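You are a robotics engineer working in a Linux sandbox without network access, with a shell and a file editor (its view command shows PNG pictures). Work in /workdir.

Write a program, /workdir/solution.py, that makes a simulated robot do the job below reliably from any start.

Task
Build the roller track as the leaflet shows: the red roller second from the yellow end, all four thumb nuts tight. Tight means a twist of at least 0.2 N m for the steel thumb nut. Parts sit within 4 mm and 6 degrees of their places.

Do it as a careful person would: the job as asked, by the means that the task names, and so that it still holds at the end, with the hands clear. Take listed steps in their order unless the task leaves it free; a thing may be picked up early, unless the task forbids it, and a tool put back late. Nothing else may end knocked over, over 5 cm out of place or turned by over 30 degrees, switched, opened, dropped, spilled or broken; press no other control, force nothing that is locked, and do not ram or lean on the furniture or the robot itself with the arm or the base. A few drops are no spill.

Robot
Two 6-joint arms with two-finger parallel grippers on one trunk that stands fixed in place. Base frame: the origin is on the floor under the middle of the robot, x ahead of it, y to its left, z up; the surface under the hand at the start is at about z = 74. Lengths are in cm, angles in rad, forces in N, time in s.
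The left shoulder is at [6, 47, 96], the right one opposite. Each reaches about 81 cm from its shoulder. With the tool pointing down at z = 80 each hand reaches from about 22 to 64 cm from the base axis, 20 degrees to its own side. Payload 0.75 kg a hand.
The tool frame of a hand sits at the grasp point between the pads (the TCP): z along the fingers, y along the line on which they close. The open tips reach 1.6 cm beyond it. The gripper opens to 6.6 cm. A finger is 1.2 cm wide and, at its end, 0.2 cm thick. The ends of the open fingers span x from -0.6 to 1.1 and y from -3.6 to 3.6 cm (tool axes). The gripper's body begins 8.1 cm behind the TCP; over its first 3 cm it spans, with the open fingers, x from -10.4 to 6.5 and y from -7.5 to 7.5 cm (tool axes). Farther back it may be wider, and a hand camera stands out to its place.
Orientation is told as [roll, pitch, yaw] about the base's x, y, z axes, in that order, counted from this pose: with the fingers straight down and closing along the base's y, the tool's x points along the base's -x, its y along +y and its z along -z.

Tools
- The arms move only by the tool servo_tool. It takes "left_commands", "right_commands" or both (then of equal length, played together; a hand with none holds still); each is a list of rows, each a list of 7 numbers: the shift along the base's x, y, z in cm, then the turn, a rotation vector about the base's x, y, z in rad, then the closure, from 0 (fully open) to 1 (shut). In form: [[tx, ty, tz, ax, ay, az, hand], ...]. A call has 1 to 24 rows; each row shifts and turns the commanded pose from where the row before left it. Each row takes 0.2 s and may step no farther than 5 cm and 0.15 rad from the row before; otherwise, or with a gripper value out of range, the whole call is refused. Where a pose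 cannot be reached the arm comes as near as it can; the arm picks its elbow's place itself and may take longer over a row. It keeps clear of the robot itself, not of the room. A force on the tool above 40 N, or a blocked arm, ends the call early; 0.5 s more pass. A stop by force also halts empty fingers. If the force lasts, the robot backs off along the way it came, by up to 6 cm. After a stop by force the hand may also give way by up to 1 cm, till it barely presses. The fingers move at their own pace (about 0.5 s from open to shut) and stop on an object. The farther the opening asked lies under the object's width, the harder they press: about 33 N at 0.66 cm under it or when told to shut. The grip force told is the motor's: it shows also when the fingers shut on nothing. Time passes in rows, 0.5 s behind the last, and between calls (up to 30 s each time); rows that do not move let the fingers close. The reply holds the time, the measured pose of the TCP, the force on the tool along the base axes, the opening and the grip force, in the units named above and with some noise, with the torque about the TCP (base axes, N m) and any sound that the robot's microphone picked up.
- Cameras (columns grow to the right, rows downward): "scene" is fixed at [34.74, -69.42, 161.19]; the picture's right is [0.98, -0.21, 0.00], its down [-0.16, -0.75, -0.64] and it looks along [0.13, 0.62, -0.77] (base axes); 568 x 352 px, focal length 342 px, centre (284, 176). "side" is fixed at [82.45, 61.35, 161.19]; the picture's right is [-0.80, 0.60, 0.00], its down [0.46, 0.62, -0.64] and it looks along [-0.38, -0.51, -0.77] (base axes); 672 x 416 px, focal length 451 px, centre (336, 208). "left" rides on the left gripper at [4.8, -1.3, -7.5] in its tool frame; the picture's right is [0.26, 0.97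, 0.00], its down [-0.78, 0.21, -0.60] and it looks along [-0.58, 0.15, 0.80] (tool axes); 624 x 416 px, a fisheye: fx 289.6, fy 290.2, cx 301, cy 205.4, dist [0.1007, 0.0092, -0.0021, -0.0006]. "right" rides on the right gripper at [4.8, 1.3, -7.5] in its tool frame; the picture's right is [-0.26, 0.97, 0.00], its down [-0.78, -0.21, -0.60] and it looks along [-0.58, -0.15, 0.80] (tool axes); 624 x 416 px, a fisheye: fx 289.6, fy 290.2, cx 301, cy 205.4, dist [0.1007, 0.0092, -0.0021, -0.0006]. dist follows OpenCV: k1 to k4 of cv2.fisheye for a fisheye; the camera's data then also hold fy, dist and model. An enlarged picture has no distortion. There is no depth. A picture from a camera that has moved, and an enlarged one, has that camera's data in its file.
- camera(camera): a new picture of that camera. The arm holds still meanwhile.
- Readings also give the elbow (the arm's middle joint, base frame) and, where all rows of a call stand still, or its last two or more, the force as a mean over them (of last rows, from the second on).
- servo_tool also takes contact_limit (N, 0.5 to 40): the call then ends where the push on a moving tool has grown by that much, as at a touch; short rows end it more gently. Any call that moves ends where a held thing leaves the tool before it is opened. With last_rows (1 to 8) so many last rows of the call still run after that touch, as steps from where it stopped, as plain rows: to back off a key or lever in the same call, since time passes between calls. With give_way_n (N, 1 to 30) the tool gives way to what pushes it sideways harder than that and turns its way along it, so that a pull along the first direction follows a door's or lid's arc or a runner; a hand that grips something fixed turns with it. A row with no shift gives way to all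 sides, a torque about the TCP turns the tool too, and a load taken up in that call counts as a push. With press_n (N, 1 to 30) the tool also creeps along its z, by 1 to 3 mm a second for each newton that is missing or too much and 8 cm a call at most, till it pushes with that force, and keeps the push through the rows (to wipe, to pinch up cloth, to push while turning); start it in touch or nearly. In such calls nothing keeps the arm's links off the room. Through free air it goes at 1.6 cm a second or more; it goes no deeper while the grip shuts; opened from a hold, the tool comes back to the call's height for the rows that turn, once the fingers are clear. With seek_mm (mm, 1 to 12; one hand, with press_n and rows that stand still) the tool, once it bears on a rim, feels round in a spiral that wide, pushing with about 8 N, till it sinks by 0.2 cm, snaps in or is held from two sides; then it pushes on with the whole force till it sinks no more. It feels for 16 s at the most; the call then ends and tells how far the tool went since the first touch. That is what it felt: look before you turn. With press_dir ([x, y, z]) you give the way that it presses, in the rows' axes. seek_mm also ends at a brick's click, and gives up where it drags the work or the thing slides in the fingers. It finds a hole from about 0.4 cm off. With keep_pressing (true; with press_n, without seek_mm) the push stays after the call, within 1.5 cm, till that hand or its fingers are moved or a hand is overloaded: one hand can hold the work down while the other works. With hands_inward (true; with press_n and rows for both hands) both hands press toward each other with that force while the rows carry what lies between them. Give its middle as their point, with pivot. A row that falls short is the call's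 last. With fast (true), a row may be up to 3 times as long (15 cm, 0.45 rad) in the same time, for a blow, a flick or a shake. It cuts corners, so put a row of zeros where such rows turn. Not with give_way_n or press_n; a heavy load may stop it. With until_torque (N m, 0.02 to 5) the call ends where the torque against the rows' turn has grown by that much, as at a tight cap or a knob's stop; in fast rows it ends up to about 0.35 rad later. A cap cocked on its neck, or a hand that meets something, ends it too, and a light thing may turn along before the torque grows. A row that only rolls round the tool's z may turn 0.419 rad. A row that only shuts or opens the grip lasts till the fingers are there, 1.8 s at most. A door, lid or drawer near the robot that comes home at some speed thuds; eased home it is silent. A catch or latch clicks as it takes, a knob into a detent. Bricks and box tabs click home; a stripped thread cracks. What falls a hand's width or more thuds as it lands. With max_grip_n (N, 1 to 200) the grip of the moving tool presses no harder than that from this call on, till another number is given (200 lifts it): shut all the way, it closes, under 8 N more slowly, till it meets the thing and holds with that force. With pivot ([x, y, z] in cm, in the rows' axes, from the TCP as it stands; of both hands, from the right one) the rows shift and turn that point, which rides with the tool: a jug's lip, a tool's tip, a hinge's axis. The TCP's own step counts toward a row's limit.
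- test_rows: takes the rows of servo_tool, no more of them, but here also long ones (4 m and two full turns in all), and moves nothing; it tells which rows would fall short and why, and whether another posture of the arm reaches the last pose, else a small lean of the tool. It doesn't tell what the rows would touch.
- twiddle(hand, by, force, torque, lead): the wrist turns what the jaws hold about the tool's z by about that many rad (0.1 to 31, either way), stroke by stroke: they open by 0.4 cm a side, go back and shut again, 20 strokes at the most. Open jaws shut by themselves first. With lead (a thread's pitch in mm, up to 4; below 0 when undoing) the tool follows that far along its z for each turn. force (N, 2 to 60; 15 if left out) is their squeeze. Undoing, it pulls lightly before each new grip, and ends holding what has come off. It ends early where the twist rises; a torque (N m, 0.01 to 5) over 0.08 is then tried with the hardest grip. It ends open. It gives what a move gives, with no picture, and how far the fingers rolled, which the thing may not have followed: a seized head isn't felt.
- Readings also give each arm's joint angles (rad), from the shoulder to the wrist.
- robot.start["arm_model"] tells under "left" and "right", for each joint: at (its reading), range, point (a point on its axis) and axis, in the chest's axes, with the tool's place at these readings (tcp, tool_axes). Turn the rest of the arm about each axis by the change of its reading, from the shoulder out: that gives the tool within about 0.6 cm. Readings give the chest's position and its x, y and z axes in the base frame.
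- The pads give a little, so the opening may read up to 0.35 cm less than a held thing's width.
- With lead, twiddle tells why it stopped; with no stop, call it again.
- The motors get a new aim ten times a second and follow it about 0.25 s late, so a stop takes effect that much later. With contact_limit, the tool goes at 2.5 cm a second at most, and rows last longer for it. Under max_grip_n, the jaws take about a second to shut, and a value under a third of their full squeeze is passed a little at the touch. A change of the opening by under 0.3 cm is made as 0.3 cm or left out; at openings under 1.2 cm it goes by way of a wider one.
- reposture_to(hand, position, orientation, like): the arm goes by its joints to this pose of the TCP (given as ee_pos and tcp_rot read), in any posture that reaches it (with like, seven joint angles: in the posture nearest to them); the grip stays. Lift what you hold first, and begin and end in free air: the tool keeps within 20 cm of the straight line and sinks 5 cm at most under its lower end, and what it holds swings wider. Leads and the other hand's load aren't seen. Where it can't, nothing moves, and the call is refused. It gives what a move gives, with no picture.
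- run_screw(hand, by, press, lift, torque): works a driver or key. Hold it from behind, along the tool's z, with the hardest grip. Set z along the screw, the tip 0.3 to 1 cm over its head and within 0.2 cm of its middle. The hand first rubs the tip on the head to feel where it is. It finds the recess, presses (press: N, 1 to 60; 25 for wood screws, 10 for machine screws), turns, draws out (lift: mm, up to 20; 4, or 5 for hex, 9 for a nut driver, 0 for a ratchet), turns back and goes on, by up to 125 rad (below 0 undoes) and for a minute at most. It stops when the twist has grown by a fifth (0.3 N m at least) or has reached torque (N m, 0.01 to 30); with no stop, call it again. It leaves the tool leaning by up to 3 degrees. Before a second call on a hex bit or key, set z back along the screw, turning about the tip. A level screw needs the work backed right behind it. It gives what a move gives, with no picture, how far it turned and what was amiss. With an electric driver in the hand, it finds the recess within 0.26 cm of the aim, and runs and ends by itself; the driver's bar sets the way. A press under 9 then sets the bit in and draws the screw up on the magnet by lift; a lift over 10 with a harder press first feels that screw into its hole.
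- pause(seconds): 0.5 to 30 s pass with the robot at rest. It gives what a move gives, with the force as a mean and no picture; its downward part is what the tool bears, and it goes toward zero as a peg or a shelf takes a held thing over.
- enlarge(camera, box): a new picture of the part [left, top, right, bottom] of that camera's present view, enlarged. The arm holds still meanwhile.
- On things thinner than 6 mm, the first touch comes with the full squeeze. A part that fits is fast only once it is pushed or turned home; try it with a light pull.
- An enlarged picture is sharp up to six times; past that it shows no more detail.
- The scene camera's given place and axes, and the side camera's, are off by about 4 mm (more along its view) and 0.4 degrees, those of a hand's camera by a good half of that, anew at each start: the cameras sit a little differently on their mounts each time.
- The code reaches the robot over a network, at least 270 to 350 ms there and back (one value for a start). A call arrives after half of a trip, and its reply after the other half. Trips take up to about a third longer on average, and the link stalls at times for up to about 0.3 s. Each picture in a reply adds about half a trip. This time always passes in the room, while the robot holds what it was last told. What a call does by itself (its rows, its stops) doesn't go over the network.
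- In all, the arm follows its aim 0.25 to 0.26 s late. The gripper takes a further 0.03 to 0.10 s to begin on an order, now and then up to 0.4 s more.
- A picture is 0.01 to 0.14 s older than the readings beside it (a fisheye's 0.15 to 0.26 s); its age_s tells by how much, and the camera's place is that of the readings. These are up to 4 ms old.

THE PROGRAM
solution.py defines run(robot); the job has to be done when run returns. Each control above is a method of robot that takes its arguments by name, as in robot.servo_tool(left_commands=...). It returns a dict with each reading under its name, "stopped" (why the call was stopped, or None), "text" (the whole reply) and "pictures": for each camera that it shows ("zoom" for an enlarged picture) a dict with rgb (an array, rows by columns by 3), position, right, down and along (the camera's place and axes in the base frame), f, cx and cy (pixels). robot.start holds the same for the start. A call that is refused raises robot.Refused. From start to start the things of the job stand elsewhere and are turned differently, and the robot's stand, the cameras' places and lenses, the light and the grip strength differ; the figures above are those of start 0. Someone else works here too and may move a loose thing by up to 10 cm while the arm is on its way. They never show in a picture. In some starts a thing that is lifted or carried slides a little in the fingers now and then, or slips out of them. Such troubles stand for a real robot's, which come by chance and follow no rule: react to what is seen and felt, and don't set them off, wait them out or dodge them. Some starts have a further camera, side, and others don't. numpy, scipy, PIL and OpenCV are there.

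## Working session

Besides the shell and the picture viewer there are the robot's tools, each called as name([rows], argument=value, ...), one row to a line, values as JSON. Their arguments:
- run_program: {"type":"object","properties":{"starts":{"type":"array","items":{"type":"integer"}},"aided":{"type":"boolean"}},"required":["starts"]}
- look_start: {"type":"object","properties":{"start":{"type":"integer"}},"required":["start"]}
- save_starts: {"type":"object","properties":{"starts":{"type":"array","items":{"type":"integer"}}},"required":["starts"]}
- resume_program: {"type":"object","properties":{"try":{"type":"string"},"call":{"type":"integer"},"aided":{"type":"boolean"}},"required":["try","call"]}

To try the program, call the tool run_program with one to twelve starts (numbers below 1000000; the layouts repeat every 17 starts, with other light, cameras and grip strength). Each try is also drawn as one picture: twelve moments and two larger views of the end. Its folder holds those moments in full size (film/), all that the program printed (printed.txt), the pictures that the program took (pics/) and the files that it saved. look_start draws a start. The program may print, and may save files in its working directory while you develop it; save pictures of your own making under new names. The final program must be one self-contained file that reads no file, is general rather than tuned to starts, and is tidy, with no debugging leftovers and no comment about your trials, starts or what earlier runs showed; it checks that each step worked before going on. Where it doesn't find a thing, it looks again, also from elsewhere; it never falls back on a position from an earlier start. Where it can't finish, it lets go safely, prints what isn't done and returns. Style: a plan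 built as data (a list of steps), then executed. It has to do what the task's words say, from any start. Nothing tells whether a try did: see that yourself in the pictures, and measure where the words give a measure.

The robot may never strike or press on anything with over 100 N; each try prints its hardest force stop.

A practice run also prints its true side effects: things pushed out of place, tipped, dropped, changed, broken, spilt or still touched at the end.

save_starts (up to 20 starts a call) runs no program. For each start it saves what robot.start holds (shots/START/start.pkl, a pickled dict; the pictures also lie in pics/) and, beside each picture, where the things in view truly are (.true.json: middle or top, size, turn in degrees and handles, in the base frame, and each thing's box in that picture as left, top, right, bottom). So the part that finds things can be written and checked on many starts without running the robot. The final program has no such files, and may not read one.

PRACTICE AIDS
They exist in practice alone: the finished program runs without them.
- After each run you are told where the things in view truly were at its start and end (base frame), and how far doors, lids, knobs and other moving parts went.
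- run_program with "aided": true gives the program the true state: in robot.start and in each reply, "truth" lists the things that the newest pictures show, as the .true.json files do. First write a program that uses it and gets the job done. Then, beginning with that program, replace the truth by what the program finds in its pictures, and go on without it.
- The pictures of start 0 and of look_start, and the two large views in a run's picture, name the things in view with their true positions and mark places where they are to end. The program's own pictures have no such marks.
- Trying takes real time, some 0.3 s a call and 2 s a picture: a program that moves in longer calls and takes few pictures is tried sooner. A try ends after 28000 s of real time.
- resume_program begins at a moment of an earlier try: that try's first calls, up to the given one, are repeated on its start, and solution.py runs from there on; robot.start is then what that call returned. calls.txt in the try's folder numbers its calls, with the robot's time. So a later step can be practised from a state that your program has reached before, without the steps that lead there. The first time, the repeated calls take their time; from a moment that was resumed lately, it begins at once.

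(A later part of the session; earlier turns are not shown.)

```bash
cd /workdir/dev; cat src/e_bench* src/e_overview*
```

```text
# ---------------------------------------------------------------- the table and what lies on it

CELL, CORNER, GRID = 0.25, np.array([14.0, -72.0]), (260, 576)
CLEARANCE = 1.8
CELL_PLACES = np.stack(np.meshgrid(*[np.arange(count) * CELL for count in GRID], indexing="ij"), axis=-1) + CORNER


@dataclass(eq=False)
class Part:
    kind: Kind
    seat: np.ndarray            # its place in the frame's axes
    placed: np.ndarray = None   # where it lies, once it has been found
    held: np.ndarray = None     # its pose in the tool's axes, while it is in a hand
    holder: Arm = None          # the arm that last took it
    taken: np.ndarray = None    # the tool's pose when it did
    opening: float = None       # what the opening read then
    mounted: bool = False
    tight: bool = False


def misplacement(kind, placed, wanted):
    """How far a part lies from a place, and by what angle; turns that leave it as it is do not count."""
    axes = (0, 2) if kind.round_about is None else (kind.round_about,)
    return np.linalg.norm((placed - wanted)[:3, 3]), \
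        max(np.linalg.norm(np.cross(placed[:3, axis], wanted[:3, axis])) for axis in axes)


def cell_values(grid, points):
    cells = np.clip(np.round((points[..., :2] - CORNER) / CELL).astype(int), 0, np.subtract(GRID, 1))
    return grid[cells[..., 0], cells[..., 1]]


def footprint(placed, length, width):
    corners = np.array([(1, 1, 0), (1, -1, 0), (-1, -1, 0), (-1, 1, 0)]) * (length / 2, width / 2, 0)
    return carry(placed, corners)[:, :2]


def paint(grid, corners, value):
    cells = np.round((corners - CORNER)[:, ::-1] / CELL * 16).astype(np.int32)
    cv2.fillConvexPoly(grid, cv2.convexHull(cells), value, shift=4)


def distances(taken):
    return cv2.distanceTransform((taken == 0).astype(np.uint8), cv2.DIST_L2, 5) * CELL


def grown(mask, margin):
    return distances(mask) <= margin


def hand_points(opening):
    """Points on the underside of the fingers and of the gripper's body, in the tool's axes."""
    rise, along, out = (axis.ravel() for axis in np.meshgrid(np.linspace(0, 6.5, 14), np.linspace(-1, 1, 5), (0, 1)))
    finger = np.stack([0.28 + along * (0.6 + 0.28 * rise), opening / 2 + out * (0.2 + 0.37 * rise), FINGERTIP - rise], 1)
    body = np.stack(np.meshgrid(np.arange(-10.5, 7, 0.7), np.arange(-7.7, 8, 0.7), -7.3), axis=-1).reshape(-1, 3)
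    return np.concatenate([finger, finger * (1, -1, 1), body])


@dataclass
class Hold:
    """A way to carry a part: the tool's poses where it takes the part and where it leaves it."""
    cost: float
    hand: str
    take: np.ndarray
    leave: np.ndarray


class Bench:
    """What is known of the table: its extent, what stands fixed on it, the frame and the parts."""

    def __init__(self, calibration):
        self.calibration = calibration
        self.parts = [Part(kind, seat) for kind, seats in LEAFLET.items() for seat in seats]
        self.table = np.zeros(GRID, np.uint8)
        self.ground = np.full(GRID, TABLE, np.float32)
        self.lane = np.zeros(GRID, np.uint8)
        self.way = None

    def lying(self, but=None):
        return [part for part in self.parts if part is not but and part.held is None and self.place_of(part) is not None]

    def loose(self, kind):
        return [part for part in self.parts if part.kind is kind and not part.mounted]

    def map_ground(self, bare, dark):
        """Notes what is neither bare table, nor the frame, nor a part: the roller rests and the leaflet."""
        movable, near = np.zeros(GRID, np.uint8), np.zeros(GRID, np.uint8)
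        paint(movable, footprint(self.calibration.frame(), 2 * FRAME_LENGTH, 2 * FRAME_OUTER), 1)
        for part in self.lying():
            on_rest = part.kind.round_about == 0 and not part.mounted and np.mean(cell_values(
                dark, carry(part.placed, np.array([(x, y, 0) for x in (-3, 0, 3) for y in (-2.3, 2.3)])))) > 0.4
            paint(near if on_rest else movable, footprint(self.place_of(part), *part.kind.size[:2]), 1)
        rests = cv2.morphologyEx(((dark | near) & ~grown(movable, 0.3)).astype(np.uint8), cv2.MORPH_OPEN, np.ones((13, 13)))
        taken = (~bare & ~grown(movable, 2.5) | grown(rests, 0.2)).astype(np.uint8)
        taken = cv2.morphologyEx(taken, cv2.MORPH_OPEN, np.ones((5, 5))) > 0
        leaning = np.where(grown(rests, 4) | grown(movable, 4), 0, 1.7 * (CELL_PLACES[..., 0] - 64))
        self.ground = (TABLE + (taken | (self.table == 0)) * np.maximum(leaning, 0.7)).astype(np.float32)

    def seat_of(self, part):
        """Where a part rests on the frame; a nut that has not been screwed down rests on top of the thread."""
        return shifted(self.calibration.frame() @ part.seat, (part.kind is NUT and not part.tight) * THREAD * Z)

    def place_of(self, part):
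        return self.seat_of(part) if part.mounted else part.placed

    def heights(self, without=None):
        """How high things stand on each cell."""
        frame, grid = self.calibration.frame(), np.full(GRID, TABLE, np.float32)
        blocks = [(TABLE + WALL_TOP, footprint(frame @ pose(side * STUD_Y * Y), 34, 2.3)) for side in (-1, 1)]
        blocks += [(TABLE + PIN_TOP, footprint(frame @ pose((x, y, 0)), 1, 1))
                   for x in (-BAR_X, BAR_X) for y in (-PIN_Y, PIN_Y)]
        blocks += [(TABLE + BAR_TOP, footprint(frame @ pose(x * X), 2.4, 15)) for x in (-BAR_X, BAR_X)]
        blocks += [(TABLE + STUD_TOP, footprint(frame @ pose((x, y, 0)), 0.9, 0.9))
                   for x in (-STUD_X, STUD_X) for y in (-STUD_Y, STUD_Y)]
        for part in self.lying(without):
            placed, (length, width, height) = self.place_of(part), part.kind.size
            tiers = ((0.1, 0.95, 0.85), (0.35, 0.65, 0.85), (0.5, 0.3, 0.85), (0.12, 0.25, 1)) \
                if part.kind.round_about == 0 else ((0.5, 1, 1),)
            blocks += [(placed[2, 3] + up * height, footprint(placed, long * length, wide * width))
                       for up, wide, long in tiers]
        for height, corners in sorted(blocks, key=lambda block: block[0]):
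            paint(grid, corners, height)
        return np.maximum(grid, self.ground * self.table)

    def tool_cost(self, hand, tool, heights, points):
        """How awkward a pose is for an arm; infinite if it, or the way down to it, is out of reach."""
        joints = np.array([self.calibration.joints(hand, shifted(tool, rise * Z)) for rise in (0, 4)])
        wrist = tool[:3, 3] - HAND_LENGTH * tool[:3, 2]
        if np.any(joints < JOINT_LOW) or np.any(joints > JOINT_HIGH) or (wrist[0] < 20 and abs(wrist[1]) < 27):
            return np.inf
        points = carry(tool, points)
        overlap = max(0.0, np.max(cell_values(heights, points) - points[:, 2]))
        return 2 * max(0.0, 0.75 - joints[:, 2].min()) + 0.05 * joints[0, 5] ** 2 + 3 * overlap

    def best_tool(self, hand, kind, placed, grip, heights, points):
        """The least awkward pose of the tool, with its cost, that has this grip on a part that lies so."""
        tools = [(placed @ spin @ grip, lean) for spin, lean in kind.spins()]
        return min(((self.tool_cost(hand, tool, heights, points) + 4 * lean ** 2, tool) for tool, lean in tools),
                   key=lambda option: option[0])

    def hold(self, hand, part, start, target, mounting=False):
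        """The best way for a hand to carry a part from one place to another; None if there is none."""
        kind, best, heights = part.kind, None, self.heights(part)
        points = hand_points(kind.size[1] + 1.2), hand_points(kind.size[1] + 0.4)
        steps = 0 if mounting and kind is NUT else 3 if mounting else 5
        for tilt in sorted(np.arange(-steps, steps + 1) * 0.12, key=abs):
            cost, tools = 6 * tilt ** 2, []
            for placed, finger_points in zip((start, target), points):
                if cost < (best.cost if best else 8):
                    extra, tool = self.best_tool(hand, kind, kind.upright(placed), kind.grip(tilt), heights, finger_points)
                    cost, tools = cost + extra, tools + [tool]
            if cost < (best.cost if best else 8):
                best = Hold(cost, hand, *tools)
        return best

    def best_hold(self, part, start, target, mounting=False):
        holds = [self.hold(hand, part, start, target, mounting) for hand in HANDS]
        return min(filter(None, holds), key=lambda hold: hold.cost, default=None)

    def turning_hold(self, part, yaw, angle):
        """The best way to lift a part that lies tipped, and to lay it down turned toward upright."""
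        kind, heights, options = part.kind, self.heights(part), []
        points = hand_points(np.ptp(kind.hull() @ rotation(np.multiply(angle, kind.tip_axis))[1]) + 1.0)
        spots = [part.placed] + [spot for hand in HANDS for spot in self.spots(part, (hand,), 50, False)[6:]]
        turns = np.arange(12) * np.pi / 6
        for hand, turn in itertools.product(HANDS, turns if angle == np.pi else [0]):
            placed = pose(part.placed[:3, 3], rotation(turn * Z) @ part.placed[:3, :3])
            for spin, tilt in itertools.product((0, np.pi), (-0.8, -0.65, -0.5, 0, 0.5, 0.65, 0.8) if kind is NUT else [0]):
                take = flat(*placed[:2, 3], yaw + turn + spin, placed[2, 3]) @ kind.grip(tilt)
                take = shifted(take, 0.25 * (kind is NUT) * placed[:3, 2])
                take = shifted(take, max(0, TABLE + 0.25 - carry(take, FINGERTIP_CORNERS)[:, 2].min()) * Z)
                options.append((self.tool_cost(hand, take, heights, points) + (abs(tilt) - 0.65) ** 2, hand, take, placed))
        holds = []
        for cost, hand, take, placed in sorted(options, key=lambda option: option[0])[:16]:
            for spot, turn, by in itertools.product(spots, turns + yaw, (1.35 if kind is NUT else 1.0, 0)):
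                laid = kind.tipped(*spot[:2, 3], turn, max(angle - by, 0))
                leave, hull = laid @ inverse(placed) @ take, carry(laid, kind.hull() * 1.3)
                # If it cannot be turned as it lies, it is first laid with its tip axis toward the shoulder.
                askew = np.cross(laid[:3, :3] @ kind.tip_axis, unit(laid[:3, 3] - SHOULDER[hand]))[2]
                price = cost + (by == 0) * (3 + 2 * abs(askew)) + 0.02 * np.linalg.norm((leave - take)[:2, 3]) \
                    + 0.01 * kind.size[0] * abs(wrapped(turn - yaw))
                if price < min((hold.cost for hold in holds), default=9) and cell_values(heights, hull).max() < TABLE + 0.1:
                    holds.append(Hold(price + self.tool_cost(hand, leave, heights, points), hand, take, leave))
        return min((hold for hold in holds if hold.cost < 9), key=lambda hold: hold.cost, default=None)

    def low_way(self, arm, part, goal):
        """Poses along the lowest arc on which a held part clears all things, and would not fall off the table."""
        hull = carry(part.held, part.kind.hull())
        sway = np.abs(hull[:, :1]) * (0, 0.06, 0.085)
        points = np.r_[hand_points(arm.opening), hull + sway, hull + sway * (1, -1, 1)]
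        heights = cv2.dilate(self.heights(), cv2.getStructuringElement(cv2.MORPH_ELLIPSE, (15, 15)))
        inland, lever, ways = distances(self.table == 0), max(14, np.abs(points[:, 0]).max()), []
        for bulge in (0, -4, 4, -8, 8, -13, 13):
            tools = [arm.tool] + arm.arc(arm.tool, goal, 2.0, lever, bulge)
            needed = np.array([tool[2, 3] + CLEARANCE + np.max(cell_values(heights, moved) - moved[:, 2])
                               for tool in tools for moved in [carry(tool, points)]])
            rows = np.arange(len(tools))
            levels = np.max(needed - 2.0 * np.maximum(np.abs(rows[:, None] - rows) - 1, 0), axis=1)
            tools = [shifted(tool, (level - tool[2, 3]) * Z) for tool, level in zip(tools, levels)]
            places = np.array([(tool @ part.held)[:3, 3] for tool in tools])
            cramped = np.maximum(0, 24 - np.linalg.norm(places[:, :2] - SHOULDER[arm.hand][:2], axis=1))
            ways.append((np.sum(places[:, 2] - TABLE + 2 * np.maximum(0, 9 - cell_values(inland, places)) + 20 * cramped)
                         + 3 * np.sum(cell_values(heights, places) - TABLE), tools))
        return min(ways, key=lambda way: way[0])[1]

    def in_lane(self, part, placed):
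        points = carry(placed, np.linspace(-0.5, 0.5, 20)[:, None] * (part.kind.size[0] - part.kind.size[1]) * X)
        return cell_values(distances(self.lane), points).min() < part.kind.size[1] / 2 + 1.0

    def spots(self, part, hands, reach, off_lane):
        """Free places for a part, the best first, that lie within the reach of these hands."""
        length, width, height = part.kind.size
        taken = np.uint8(np.maximum(self.heights(part), self.ground) > TABLE + 0.1)
        for other in self.lying(part):
            if other.kind.round_about == 0 and not other.mounted:
                paint(taken, footprint(other.placed, other.kind.size[0] + 1, other.kind.size[1] + 2.5), 1)
        room = distances(taken)
        lane_room = distances(self.lane) if off_lane else np.full(GRID, 99.0)
        x, y, yaw = (axis.ravel() for axis in np.meshgrid(np.arange(24, 60, 1.5), np.arange(-60, 61, 1.5),
                                                          np.arange(12 if length > width else 1) * np.pi / 12))
        middles = np.stack([x, y], axis=1)
        along = np.linspace(-0.5, 0.5, int(length))[:, None] * (length - width)
        points = middles[:, None] + along * np.stack([np.cos(yaw), np.sin(yaw)], axis=1)[:, None]
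        gaps = cell_values(room, points) - width / 2
        pinched = np.abs(along[:, 0]) < part.kind.offset + 2.5
        spans = np.array([np.linalg.norm(middles - SHOULDER[hand][:2], axis=1) for hand in hands])
        usable = (gaps.min(axis=1) > 1.0) & (gaps[:, pinched].min(axis=1) > 1.6) & (spans.max(axis=0) < reach) \
            & (spans.min(axis=0) > 24) & (cell_values(lane_room, points).min(axis=1) > width / 2 + 2.3)
        cost = 0.02 * np.linalg.norm(middles - part.placed[:2, 3], axis=1) + 0.3 * np.maximum(spans.max(axis=0) - 54, 0) \
            - 0.5 * np.minimum(gaps.min(axis=1), 2.5) - 0.5 * np.minimum(gaps[:, pinched].min(axis=1), 3.5) \
            - 0.08 * np.minimum(cell_values(distances(self.table == 0), middles), 12)
        order = [index for index in np.argsort(np.where(usable, cost, np.inf))[:40] if usable[index]]
        return [flat(x[index], y[index], yaw[index], TABLE + height / 2) for index in order[:6] + order[6::6]]

    def plan_drag(self):
        """Finds where upright hands reach all four studs, and a way there that passes the roller rests."""
        start = self.calibration.frame()
        fixed = ((self.ground > TABLE) & (distances(self.table == 0) > 1.5) | ~grown(self.table, 3)).astype(np.uint8)
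        room, overhang = distances(fixed), distances(self.table)
        corners = np.c_[footprint(np.eye(4), 2 * FRAME_LENGTH, 2 * FRAME_OUTER), np.zeros(4)]
        rim = np.linspace(corners, np.roll(corners, 1, axis=0), 40).reshape(-1, 3)
        needed = min(0.9, cell_values(room, carry(start, rim)).min() - 0.2)
        square = np.pi / 2 * np.sign(heading(start))
        options = []
        for x, y, yaw in itertools.product(np.arange(31, 43, 0.5), np.arange(-8, 9), np.linspace(-0.18, 0.18, 7)):
            place = flat(x, y, square + yaw)
            studs = carry(place, corners * (STUD_X / FRAME_LENGTH, STUD_Y / FRAME_OUTER, 0))[:, None, :2]
            span = np.linalg.norm(studs - [SHOULDER[hand][:2] for hand in HANDS], axis=2).min(axis=1).max()
            gap = cell_values(room, carry(place, rim)).min()
            if gap > needed:
                options.append((max(span - 55, 0) ** 2 + 0.05 * (y - 0.5) ** 2 + 40 * yaw ** 2 - min(gap, 4) / 2
                                + 3 * cell_values(overhang, carry(place, corners * 1.1)).max(), place))
        for _, place in sorted(options, key=lambda option: option[0]):
            for share in (0, 0.4, 0.7, 1):
                via = shifted(start, share * (place[0, 3] - start[0, 3]) * X)
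                way = [between(*ends, part) for ends in ((start, via), (via, place)) for part in np.linspace(0, 1, 12)]
                if min(cell_values(room, carry(placed, rim)).min() for placed in way) > min(needed, 0.8):
                    self.lane[:] = 0
                    for placed in way:
                        paint(self.lane, carry(placed, corners)[:, :2], 1)
                    self.way = [start, via, place] if share else [start, place]
                    return
        raise Trouble("there is no room to draw the frame nearer")

    def frame_is_near(self):
        if self.way is None or self.lane.any():
            return False
        return any(part.mounted for part in self.parts) or np.linalg.norm((self.calibration.frame() - self.way[-1])[:2, 3]) < 2

    def target(self, part):
        """Where a part belongs once the frame has been drawn nearer."""
        return (self.way[-1] if self.lane.any() else self.calibration.frame()) @ part.seat

    def ready_cost(self, part, placed):
        """How awkward it is to mount a part straight from a place; infinite if it lies in the frame's way."""
        hold = None if self.in_lane(part, placed) else self.best_hold(part, placed, self.target(part), mounting=True)
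        return hold.cost if hold else np.inf

    def next_spot(self, part):
        """Where to lay a part that is not ready: a place to mount it from, or else one where both hands reach."""
        mounter = self.best_hold(part, self.target(part), self.target(part), mounting=True)
        if mounter is None:
            raise Trouble(f"the place of the {part.kind.name} is out of reach")

        def taking_cost(placed):
            hold = self.hold(mounter.hand, part, placed, placed)
            return hold.cost if hold else np.inf

        options, now = [], taking_cost(part.placed)
        for hands, reach, off_lane in ((("left",), 57, True), (("right",), 57, True), (HANDS, 58, True),
                                       (HANDS, 58, False), (HANDS, 66, False)):
            for spot in self.spots(part, hands, reach, off_lane):
                first = self.best_hold(part, part.placed, spot)
                if first:
                    relay = taking_cost(spot)
                    onward = min(self.ready_cost(part, spot), 2.0 + relay if relay < now - 1.0 else np.inf)
                    options.append((first.cost + onward, spot))
        return min(options, key=lambda option: option[0], default=(np.inf, None))


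# ---------------------------------------------------------------- finding things

# Blueness and greenness: of the table under white light, and of each colour counted from the table's.
TABLE_TONE = np.array([-0.3, 0.06])
TONES = {"table": (0, 0), "grey": (0.29, -0.05), "red": (-0.53, -0.42), "yellow": (-0.66, 0.31), "blue": (0.92, -0.12)}


def box(length, width, x=0.0, y=0.0):
    return lambda along, across: (np.abs(along - x) < length / 2) & (np.abs(np.abs(across) - y) < width / 2)


def band(length, width, inner, outer):
    """The strip round a bar with round ends, between two distances from it."""
    def inside(along, across):
        gap = np.hypot(np.maximum(np.abs(along) - (length - width) / 2, 0), across) - width / 2
        return (gap > inner) & (gap < outer)
    return inside


def match_template(layers, span, yaws, stride=1):
    """For each cell, the best sum over the layers of their mean under their pattern, and the yaw that gives it."""
    offsets = np.arange(-int(span / CELL / stride), int(span / CELL / stride) + 1) * CELL * stride
    x, y = np.meshgrid(offsets, offsets, indexing="ij")
    scores = []
    for yaw in yaws:
        axes = x * np.cos(yaw) + y * np.sin(yaw), y * np.cos(yaw) - x * np.sin(yaw)
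        scores.append(sum(cv2.filter2D(layer[::stride, ::stride], -1, np.float32(inside(*axes) / inside(*axes).sum()),
                                       borderType=cv2.BORDER_CONSTANT) for layer, inside in layers))
    return np.max(scores, axis=0), yaws[np.argmax(scores, axis=0)]


class View:
    """A picture, sorted by colour and laid flat over the table's cells, but for those that a screen hides."""

    def __init__(self, picture, camera, screen=None, screen_place=np.eye(4)):
        self.picture, self.camera, self.layouts = picture, camera, {}
        self.screen, self.screen_view = screen or Shape(), inverse(screen_place)
        red, green, blue = np.moveaxis(np.log(picture.rgb + 4), -1, 0)
        tones, table = np.stack([blue - red, green - (red + blue) / 2], axis=-1), TABLE_TONE
        rows, columns, weights = self.layout(TABLE)
        middle = (weights > 0) & (np.abs(CELL_PLACES - (45, 0)) < (18, 52)).all(axis=-1)
        samples = tones[rows[middle], columns[middle]]
        for radius in (0.22, 0.1, 0.06):
            table = np.median(np.r_[[table], samples[np.linalg.norm(samples - table, axis=1) < radius]], axis=0)
        gaps = np.stack([np.linalg.norm((tones - table - tone) * (1, 1.5), axis=-1) for tone in TONES.values()])
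        self.masks = {name: (gaps.argmin(axis=0) == index) & (gaps[index] < (0.12 if name == "table" else 0.45))
                      for index, name in enumerate(TONES)}
        bare = np.float32(self.masks["table"] & (picture.blind == 0)) + 1e-4
        brightness = green - cv2.blur(green * bare, (71, 71)) / cv2.blur(bare, (71, 71))
        self.masks["light"] = self.masks["grey"] & (brightness > -0.3)
        self.masks["dark"] = self.masks["grey"] & (brightness < -0.18)

    def layout(self, height):
        """The pixel of each cell at a height, and how well the cell is seen."""
        if height not in self.layouts:
            cells = np.dstack([CELL_PLACES, np.full(GRID, height)])
            points = carry(inverse(self.camera), cells)
            pixels = self.picture.project(points)
            hidden = self.screen.hides(carry(self.screen_view, cells.reshape(-1, 3)), (self.screen_view @ self.camera)[:3, 3])
            steepness = (self.camera[2, 3] - height) / np.linalg.norm(points, axis=-1)
            weights = (self.picture.shows(pixels) & ~hidden.reshape(GRID)) * steepness ** 10
            columns, rows = np.moveaxis(np.clip(pixels.round(), 0, self.picture.size - 1).astype(np.int16), -1, 0)
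            self.layouts = {height: (rows, columns, np.float32(weights))}
        return self.layouts[height]

    def flat(self, colour, height):
        rows, columns, weights = self.layout(height)
        return self.masks[colour][rows, columns] * weights, weights

    def frame_guess(self):
        """The likeliest place of the frame in this one picture, and its score."""
        def evidence(colour, height):
            shown, weights = self.flat(colour, TABLE + height)
            return np.float32(2 * (shown > 0) - 1.0) * (weights > 0.01)

        layers = [(2 * evidence("grey", WALL_TOP), box(2 * FRAME_LENGTH, 2.3, y=STUD_Y)),
                  (evidence("yellow", BAR_TOP), box(2.4, 2 * FRAME_INNER, BAR_X)),
                  (evidence("grey", BAR_TOP), box(2.4, 2 * FRAME_INNER, -BAR_X)),
                  (evidence("table", 0) * 2, box(24, 8))]
        scores, yaws = match_template(layers, 20, np.arange(72) * np.pi / 36, 3)
        best = np.unravel_index(scores.argmax(), scores.shape)
        return scores[best] / 6, flat(*CELL_PLACES[::3, ::3][best], yaws[best])


class Overview:
    """Several views taken together."""

    def __init__(self, views):
        self.views = views

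    def share(self, colour, height):
        """For each cell at a height, the share of the views that show this colour there."""
        shown, weights = np.sum([view.flat(colour, height) for view in self.views], axis=0)
        return shown / (weights + 1e-6)

    def bare(self):
        """The cells where any view shows the table itself, and the whole extent of the table."""
        bare = np.any([view.flat("table", TABLE)[0] > 0.002 for view in self.views], axis=0)
        sure = cv2.morphologyEx(np.uint8(self.share("table", TABLE) > 0.5), cv2.MORPH_OPEN, np.ones((9, 9)))
        labels, extent = cv2.connectedComponents(sure)[1], np.zeros(GRID, np.uint8)
        areas = np.bincount(labels[np.abs(CELL_PLACES[..., 1]) < 45]) * CELL ** 2
        ahead = np.isin(labels, np.flatnonzero(areas > 200)) & (labels > 0)
        if not ahead.any():
            raise Trouble("the table is not seen")
        paint(extent, CELL_PLACES[ahead], 1)
        return bare, extent

    def candidates(self, kind):
        """For each cell, how well a part of this kind with its middle there suits the colours, and its yaw."""
        length, width, height = kind.size
        if kind.round_about == 0:
            core = self.share(kind.colour, TABLE + 2.4)
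            layers = [(core, box(12.6, 2.0)), (-core, band(13.2, 3, 0.4, 1.2))]
        else:
            core, table = (self.share(colour, TABLE + height) for colour in (kind.colour, "table"))
            layers = [(core, band(length, width, -2, -0.2)), (table - 1, band(length, width, 0.5, 1.2))]
        count = 1 if kind is NUT else 2 * round(length) + 12
        return match_template(layers, length / 2 + 1.5, np.arange(count) * np.pi / count)
```

```bash
cd /workdir/dev; cat src/f_watch*
```

```text
# ---------------------------------------------------------------- looking

EMPTY_HEIGHT = 86.5
FRAME_SEEN = 0.52
# Poses of the left hand (x, y, z, pitch) from which it sees its half of the table; the right hand's are mirrored.
OUTER_VIEWS = ((30, 44, 104, 0.35), (40, 44, 104, 0.1), (52, 44, 102, -0.05))
INNER_VIEWS = ((44, 13, 101, -0.2), (36, 12, 103, 0.05), (30, 12, 104, 0.3))
# Poses from the frame's middle (x, y, z, yaw) that show the errors of the wrist.
FRAME_VIEWS = ((-8, 18, 16, -1.57), (-6, 8, 16, 1.3))


class Watcher:
    """Keeps the calibration and the bench up to date from the pictures of the hand cameras."""

    def __init__(self, robot):
        self.rig = Rig(robot)
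        self.calibration = self.rig.calibration
        self.bench = Bench(self.calibration)
        self.calibrated = False
        self.unsure = None      # the part that may or may not be in its seat
        self.doubts = []        # the places where a part did not look right

    def camera(self, picture):
        return self.calibration.camera(picture.hand, picture.joints)

    def obstacles(self, picture, but):
        """The shapes that may hide something, with their poses in the camera's axes."""
        view, hand_view = inverse(self.camera(picture)), inverse(self.calibration.mount(picture.hand))
        return [(part.kind.shape, view @ self.bench.place_of(part)) for part in self.bench.lying(but)] \
            + [(part.kind.shape, hand_view @ part.held) for part in self.bench.parts if part.held is not None]

    def see_frame(self, picture, least=60):
        """Fits the frame, with the bars on it, and corrects the calibration by it.

        Gives the share of its edges that showed, or None if too little of it is in view.
        """
        def locate():
            return inverse(self.camera(picture)) @ self.calibration.frame()

        shape = frame_shape()
        for part in self.bench.parts:
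            if part.mounted and part.kind.round_about is None:
                shape.include(part.kind.shape, part.seat)
        obstacles, guess = self.obstacles(picture, None), locate()
        if len(Outline(picture, shape, guess, obstacles).points) < least:
            return None
        looseness = self.calibration.looseness(locate) + spread(0.06, 0.004, inverse(guess))
        fit = search_shape(picture, shape, guess, looseness, obstacles)
        if fit.count and fit.quality < 0.7:
            fit = max(fit, search_shape(picture, shape, fit.placed, looseness, obstacles), key=lambda each: each.quality)
        report("  frame", picture.hand, "q %.2f n %d" % (fit.quality, fit.count), to_twist(inverse(guess) @ fit.placed) * (10, 10, 10, 1e3, 1e3, 1e3))
        picture.fits.append((shape, fit.placed, obstacles))
        if fit.quality >= FRAME_SEEN and fit.count >= 0.8 * least:
            self.calibration.observe(locate, fit)
        return fit.quality

    def check_frame(self, picture):
        """Tells whether the picture confirms the frame's place; raises Trouble if it speaks against it."""
        quality = self.see_frame(picture)
        if quality is not None and quality < 0.3:
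            raise Trouble("the frame is not where it was")
        return quality is not None and quality >= FRAME_SEEN

    def see_part(self, picture, part, guess, least=0.5, shift=0.5, rise=0.12):
        """Where a part lies that is thought to be near a pose; None if it is not seen there."""
        kind, camera = part.kind, self.camera(picture)
        guess = inverse(camera) @ guess
        looseness = spread((shift, shift, 0.3 if kind.round_about == 0 else rise),
                           (0.008, 0.008, 0.001 if kind is NUT else 0.05))
        obstacles = self.obstacles(picture, part) + [(frame_shape(), inverse(camera) @ self.calibration.frame())]
        fit = search_shape(picture, kind.shape, guess, looseness, obstacles)
        report("  part", kind.name, "q %.2f n %d" % (fit.quality, fit.count), to_twist(inverse(guess) @ fit.placed) * (10, 10, 10, 1e3, 1e3, 1e3))
        picture.fits.append((kind.shape, fit.placed, obstacles))
        return kind.upright(camera @ fit.placed) if fit.quality >= least and fit.count >= 30 else None

    @staticmethod
    def holes_shown(picture, kind, placed):
        """The share of the rims of a part's holes that show where they belong; the pose is in the camera's axes."""
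        holes = Shape()
        holes.edges = kind.shape.edges[kind.shape.holes]
        outline = Outline(picture, holes, placed, ())
        if len(outline.points) < 8:
            return float(kind.round_about == 0)
        offsets, found = outline.match(2)
        return np.mean(found & (np.abs(offsets) < 1.5))

    def stands_upright(self, picture, kind, placed):
        """Tells whether a part that is seen at a pose shows its holes there, and a nut its smooth face."""
        placed = inverse(self.camera(picture)) @ placed
        holes = self.holes_shown(picture, kind, placed)
        report("  holes %.2f" % holes)
        if kind is not NUT:
            return holes > 0.7
        upright, flipped = (search_shape(picture, kind.shape, placed @ pose(axes=rotation(angle * Y)),
                                         spread((0.3, 0.3, 0.1), 0.005), enough=0.9).quality for angle in (0, np.pi))
        return holes > 0.93 and upright > flipped + 0.3

    def is_seated(self, pictures, part, least=0.38):
        """Tells whether one of the clearest pictures shows a part in its seat."""
        kind, seat = part.kind, self.bench.seat_of(part)
        run = THREAD * (kind is NUT and not part.tight)
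        for picture in sorted(pictures, key=lambda picture: -self.clearness(picture, kind, seat))[:3]:
            seen = self.see_part(picture, part, shifted(seat, -run / 3 * Z), least, 0.3, 0.2 + run / 6)
            if seen is not None:
                shift, turn = misplacement(kind, seen, shifted(seat, np.clip(seen[2, 3] - seat[2, 3], -run, 0) * Z))
                report("   seated", kind.name, "%.2f %.3f" % (shift, turn))
                if shift < 0.4 and turn < 0.1:
                    return True
        return False

    def look_round(self, hand, place):
        """Pictures of a place from several sides."""
        arm, pictures = self.rig.arms[hand], []
        self.park(self.rig.arms[OTHER[hand]])
        outward = np.arctan2(*(place - SHOULDER[hand])[1::-1])
        for yaw in outward + np.array([-2.4, -0.8, 0.8, 2.4]):
            tool = upright_tool(place + (0, 0, 0), yaw)
            tool = shifted(tool, 3 * tool[:3, 0])
            pictures.append(self.look_from(arm, shifted(tool, self.clear_rise(tool, 5.5) * Z), 0))
        return pictures

    def clear_rise(self, tool, least):
        """How high above a pose the wide open hand clears all things."""
        points = carry(tool, hand_points(FULL_OPENING + 1))
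        return max(least, np.max(cell_values(self.bench.heights(), points) - points[:, 2]) + 1.0)

    def examine(self, part, hand):
        """Finds out how a part lies; gives its yaw and the angle by which it is tipped."""
        pictures = self.look_round(hand, part.placed[:3, 3])
        return self.judge(part, pictures)

    def judge(self, part, pictures):
        kind, views = part.kind, [inverse(self.camera(picture)) for picture in pictures]
        options = []
        for angle in kind.tip_angles:
            yaws = np.arange(12) * np.pi / 6 if kind is NUT and 0 < angle < np.pi else [heading(part.placed)]
            for yaw, (picture, view) in itertools.product(yaws, zip(pictures, views)):
                guess = kind.tipped(*part.placed[:2, 3], yaw, angle)
                level = inverse(guess) @ flat(*guess[:2, 3], yaw, guess[2, 3])
                looseness = spread((0.6, 0.6, 0.12), (0.01, 0.01, 0.2 if len(yaws) > 1 else 0.03), level)
                fit = search_shape(picture, kind.shape, view @ guess, looseness, draws=800, tries=2)
                options.append((fit.quality, angle, inverse(view) @ fit.placed))
        scored = []
        for _, angle, placed in sorted(options, key=lambda option: -option[0])[:30]:
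            fits = [fit_shape(picture, kind.shape, view @ placed, spread(0.1, 0.03), (3, 2, 1.5))
                    for picture, view in zip(pictures, views)]
            holes = max(self.holes_shown(picture, kind, fit.placed) for picture, fit in zip(pictures, fits))
            scored.append((np.mean([fit.quality for fit in fits]) - 0.4 * (angle == 0) * (1 - holes), angle, placed))
        quality, angle, placed = max(scored, key=lambda option: option[0])
        report("  examine", kind.name, ["%.2f" % max([q for q, b, _ in scored if a == b], default=0) for a in kind.tip_angles])
        if quality < (0.4 if kind is NUT else 0.58):
            raise Trouble(f"the {kind.name} is not where it was")
        yaw = heading(placed @ pose(axes=rotation(np.multiply(-angle, kind.tip_axis))))
        part.placed = kind.tipped(*placed[:2, 3], yaw, angle)
        return yaw, angle

    def see_held(self, picture, part):
        """Fits the part in the hand, where it may have slid or swung between the pads, and notes how it sits there."""
        kind, mount, best = part.kind, self.calibration.mount(picture.hand), None
        shape, picture = (nut_face(), picture.unmasked()) if kind is NUT else (kind.shape, picture)
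        tries = [(0.0, (0.3, 0.1, 0.25), 0.06), (0.0, (1.0, 0.1, 0.5), 0.25)]
        tries += [(swing, (0.2, 0.1, 0.2), 0.15) for swing in (0.3, -0.3, 0.6, -0.6) if kind is NUT]
        for swing, shifts, turn in tries:
            if best is None or best.quality < 0.65:
                held = pose(PAD, rotation(swing * Y)) @ shifted(part.held, -PAD)
                looseness = spread(shifts, (0.01, turn, 0.02), inverse(held) @ pose(PAD))
                fit = search_shape(picture, shape, inverse(mount) @ held, looseness)
                best = fit if best is None or fit.quality > best.quality + 0.12 else best
        report("  held", kind.name, "q %.2f n %d" % (best.quality, best.count), to_twist(pose(-PAD) @ mount @ best.placed @ inverse(part.held) @ pose(PAD)) * (10, 10, 10, 1e3, 1e3, 1e3), (mount @ best.placed)[:3, 3], "holes %.2f" % self.holes_shown(picture, kind, best.placed))
        picture.fits.append((shape, best.placed, ()))
        if best.quality < 0.45 or best.count < 15:
            raise Trouble(f"the {kind.name} is not seen in the hand")
        part.held = mount @ best.placed

    def park(self, arm):
        rest = upright_tool((30, 44 * SIDE[arm.hand], 102))
        if (arm.tool[1, 3] * SIDE[arm.hand] < 41) or arm.tool[2, 3] < 98 or arm.tool[0, 3] > 35:
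            arm.follow(arm.route(rest, EMPTY_HEIGHT, 4.8))

    def look_from(self, arm, tool, height=90):
        arm.order_opening(FULL_OPENING)
        arm.follow(arm.route(leaned(arm.hand, tool), max(height, EMPTY_HEIGHT), 4.8))
        return arm.look()

    def find_frame(self, pictures):
        """Follows the frame in these pictures, or else searches each of them for it."""
        def shown(picture):
            placed = inverse(self.camera(picture)) @ self.calibration.frame()
            return len(Outline(picture, frame_shape(), placed, ()).points)

        def seen(picture):
            return (self.see_frame(picture, 200) or 0) >= FRAME_SEEN

        first = None
        if self.calibrated:
            self.calibration.loosen_frame(0.2, 0.01)
            first = next(filter(seen, sorted(pictures, key=shown, reverse=True)[:2]), None)
        if first is None:
            guesses = [(*View(picture, self.camera(picture)).frame_guess(), picture) for picture in pictures]
            for score, placed, picture in sorted(guesses, key=lambda guess: -guess[0])[:4]:
                report("  guess", picture.hand, "%.2f" % score, placed[:2, 3], round(np.degrees(heading(placed))))
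                self.calibration.put_frame(placed, 1.5, 0.04)
                if seen(picture):
                    first = picture
                    break
            else:
                raise Trouble("the frame is not found")
        for picture in sorted(pictures, key=shown, reverse=True):
            if picture is not first:
                self.see_frame(picture, 200)

    def find_parts(self, overview, kind, free, pictures, trust):
        """Gives each loose part of a kind a place where one is seen; the leftmost goes to the leftmost seat.

        Colours alone count where they score above `trust`, since a part that has fallen may lie in any way.
        """
        def accept(guess, least):
            picture = max(pictures, key=lambda picture: self.clearness(picture, kind, guess))
            placed = self.see_part(picture, parts[0], guess, least)
            if placed is not None:
                places.append(placed)
                paint(scores, footprint(placed, 1.3 * length + 1, width + 1.6), 0)
                paint(free, footprint(placed, length + 1, width + 1.6), 0)
            return placed is not None

        parts = sorted(self.bench.loose(kind), key=lambda part: self.bench.seat_of(part)[1, 3])
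        if not parts:
            return
        (length, width, height), places, doubtful = kind.size, [], []
        (scores, yaws), earlier = overview.candidates(kind), [part.placed for part in parts if part.placed is not None]
        for part in parts:
            part.placed = None
        for _ in range(len(parts) + 8):
            if len(places) < len(parts):
                best = np.unravel_index(np.argmax(scores * free), GRID)
                guess = flat(*CELL_PLACES[best], yaws[best], TABLE + (1.9 if kind.round_about == 0 else height / 2))
                report("  candidate", kind.name, "%.2f" % scores[best], guess[:2, 3])
                if not accept(guess, max(0.5, 1.27 - scores[best])):
                    doubtful += [guess] * int(scores[best] > trust)
                    paint(scores, footprint(guess, 1.3 * length, width + 1), 0)
        for guess in earlier:
            if len(places) + len(doubtful) < len(parts) and cell_values(free, guess[:3, 3]):
                report("  earlier", kind.name, guess[:2, 3])
                accept(guess, 0.65)
        for part, placed in zip(parts, sorted((places + doubtful)[:len(parts)], key=lambda placed: placed[1, 3])):
            part.placed = placed

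    def clearness(self, picture, kind, placed):
        in_camera = inverse(self.camera(picture)) @ placed
        rim = carry(in_camera, np.c_[footprint(np.eye(4), *kind.size[:2]), np.zeros(4)])
        shown = picture.shows(picture.project(np.linspace(rim[:2], rim[2:], 9)), 8)
        return shown.mean() ** 2 / np.linalg.norm(in_camera[:3, 3])

    def take_stock(self, pictures, trust):
        bench, frame, screen = self.bench, self.calibration.frame(), Shape()
        if self.unsure and not self.unsure.mounted:
            self.unsure.mounted = self.is_seated(pictures, self.unsure, 0.5)
        top = STUD_TOP if any(part.mounted for part in bench.parts) else WALL_TOP + 0.2
        screen.boxes.append(((-FRAME_LENGTH - 0.2, -FRAME_OUTER - 0.2, 0), (FRAME_LENGTH + 0.2, FRAME_OUTER + 0.2, top)))
        overview = Overview([View(picture, self.camera(picture), screen, frame) for picture in pictures])
        bare, bench.table = overview.bare()
        free = bench.table.copy()
        paint(free, footprint(frame, 2 * FRAME_LENGTH + 1.5, 2 * FRAME_OUTER + 1.5), 0)
        for kind in (RAIL, END_STOP, RED_ROLLER, PLAIN_ROLLER, ENTRY_BLOCK, NUT):
            self.find_parts(overview, kind, free, pictures, trust)
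        bench.map_ground(bare, overview.share("dark", TABLE + 0.7) > 0.5)

    def survey(self):
        """Looks over the whole table with both hands, and again from other places while anything is missing."""
        pictures = []
        for arm in self.rig.arms.values():
            arm.fix_command()
        for shift, trust in ((0, 0.88), (5, 0.55)):
            for hand, arm in self.rig.arms.items():
                self.park(self.rig.arms[OTHER[hand]])
                pictures += [self.look_from(arm, upright_tool((x + shift / 2, (y + shift) * SIDE[hand], z - shift),
                                                              (shift / 10 - 0.26) * SIDE[hand], pitch))
                             for x, y, z, pitch in (OUTER_VIEWS + INNER_VIEWS)[::int(SIDE[hand])]]
            self.find_frame(pictures[-12:])
            if not self.calibrated:
                for picture in self.frame_views(FRAME_VIEWS):
                    self.see_frame(picture)
                self.calibrated = True
            self.take_stock(pictures, trust)
            missing = [part.kind.name for part in self.bench.parts if self.bench.place_of(part) is None]
            if not missing:
                return
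        raise Trouble("not found: " + ", ".join(missing))

    def frame_views(self, views):
        for hand, arm in reversed(self.rig.arms.items()):
            self.park(self.rig.arms[OTHER[hand]])
            for x, y, z, yaw in views:
                place = self.calibration.frame()[:3, 3] + (x, y * SIDE[hand], z)
                yield self.look_from(arm, upright_tool(place, yaw * SIDE[hand]))
```

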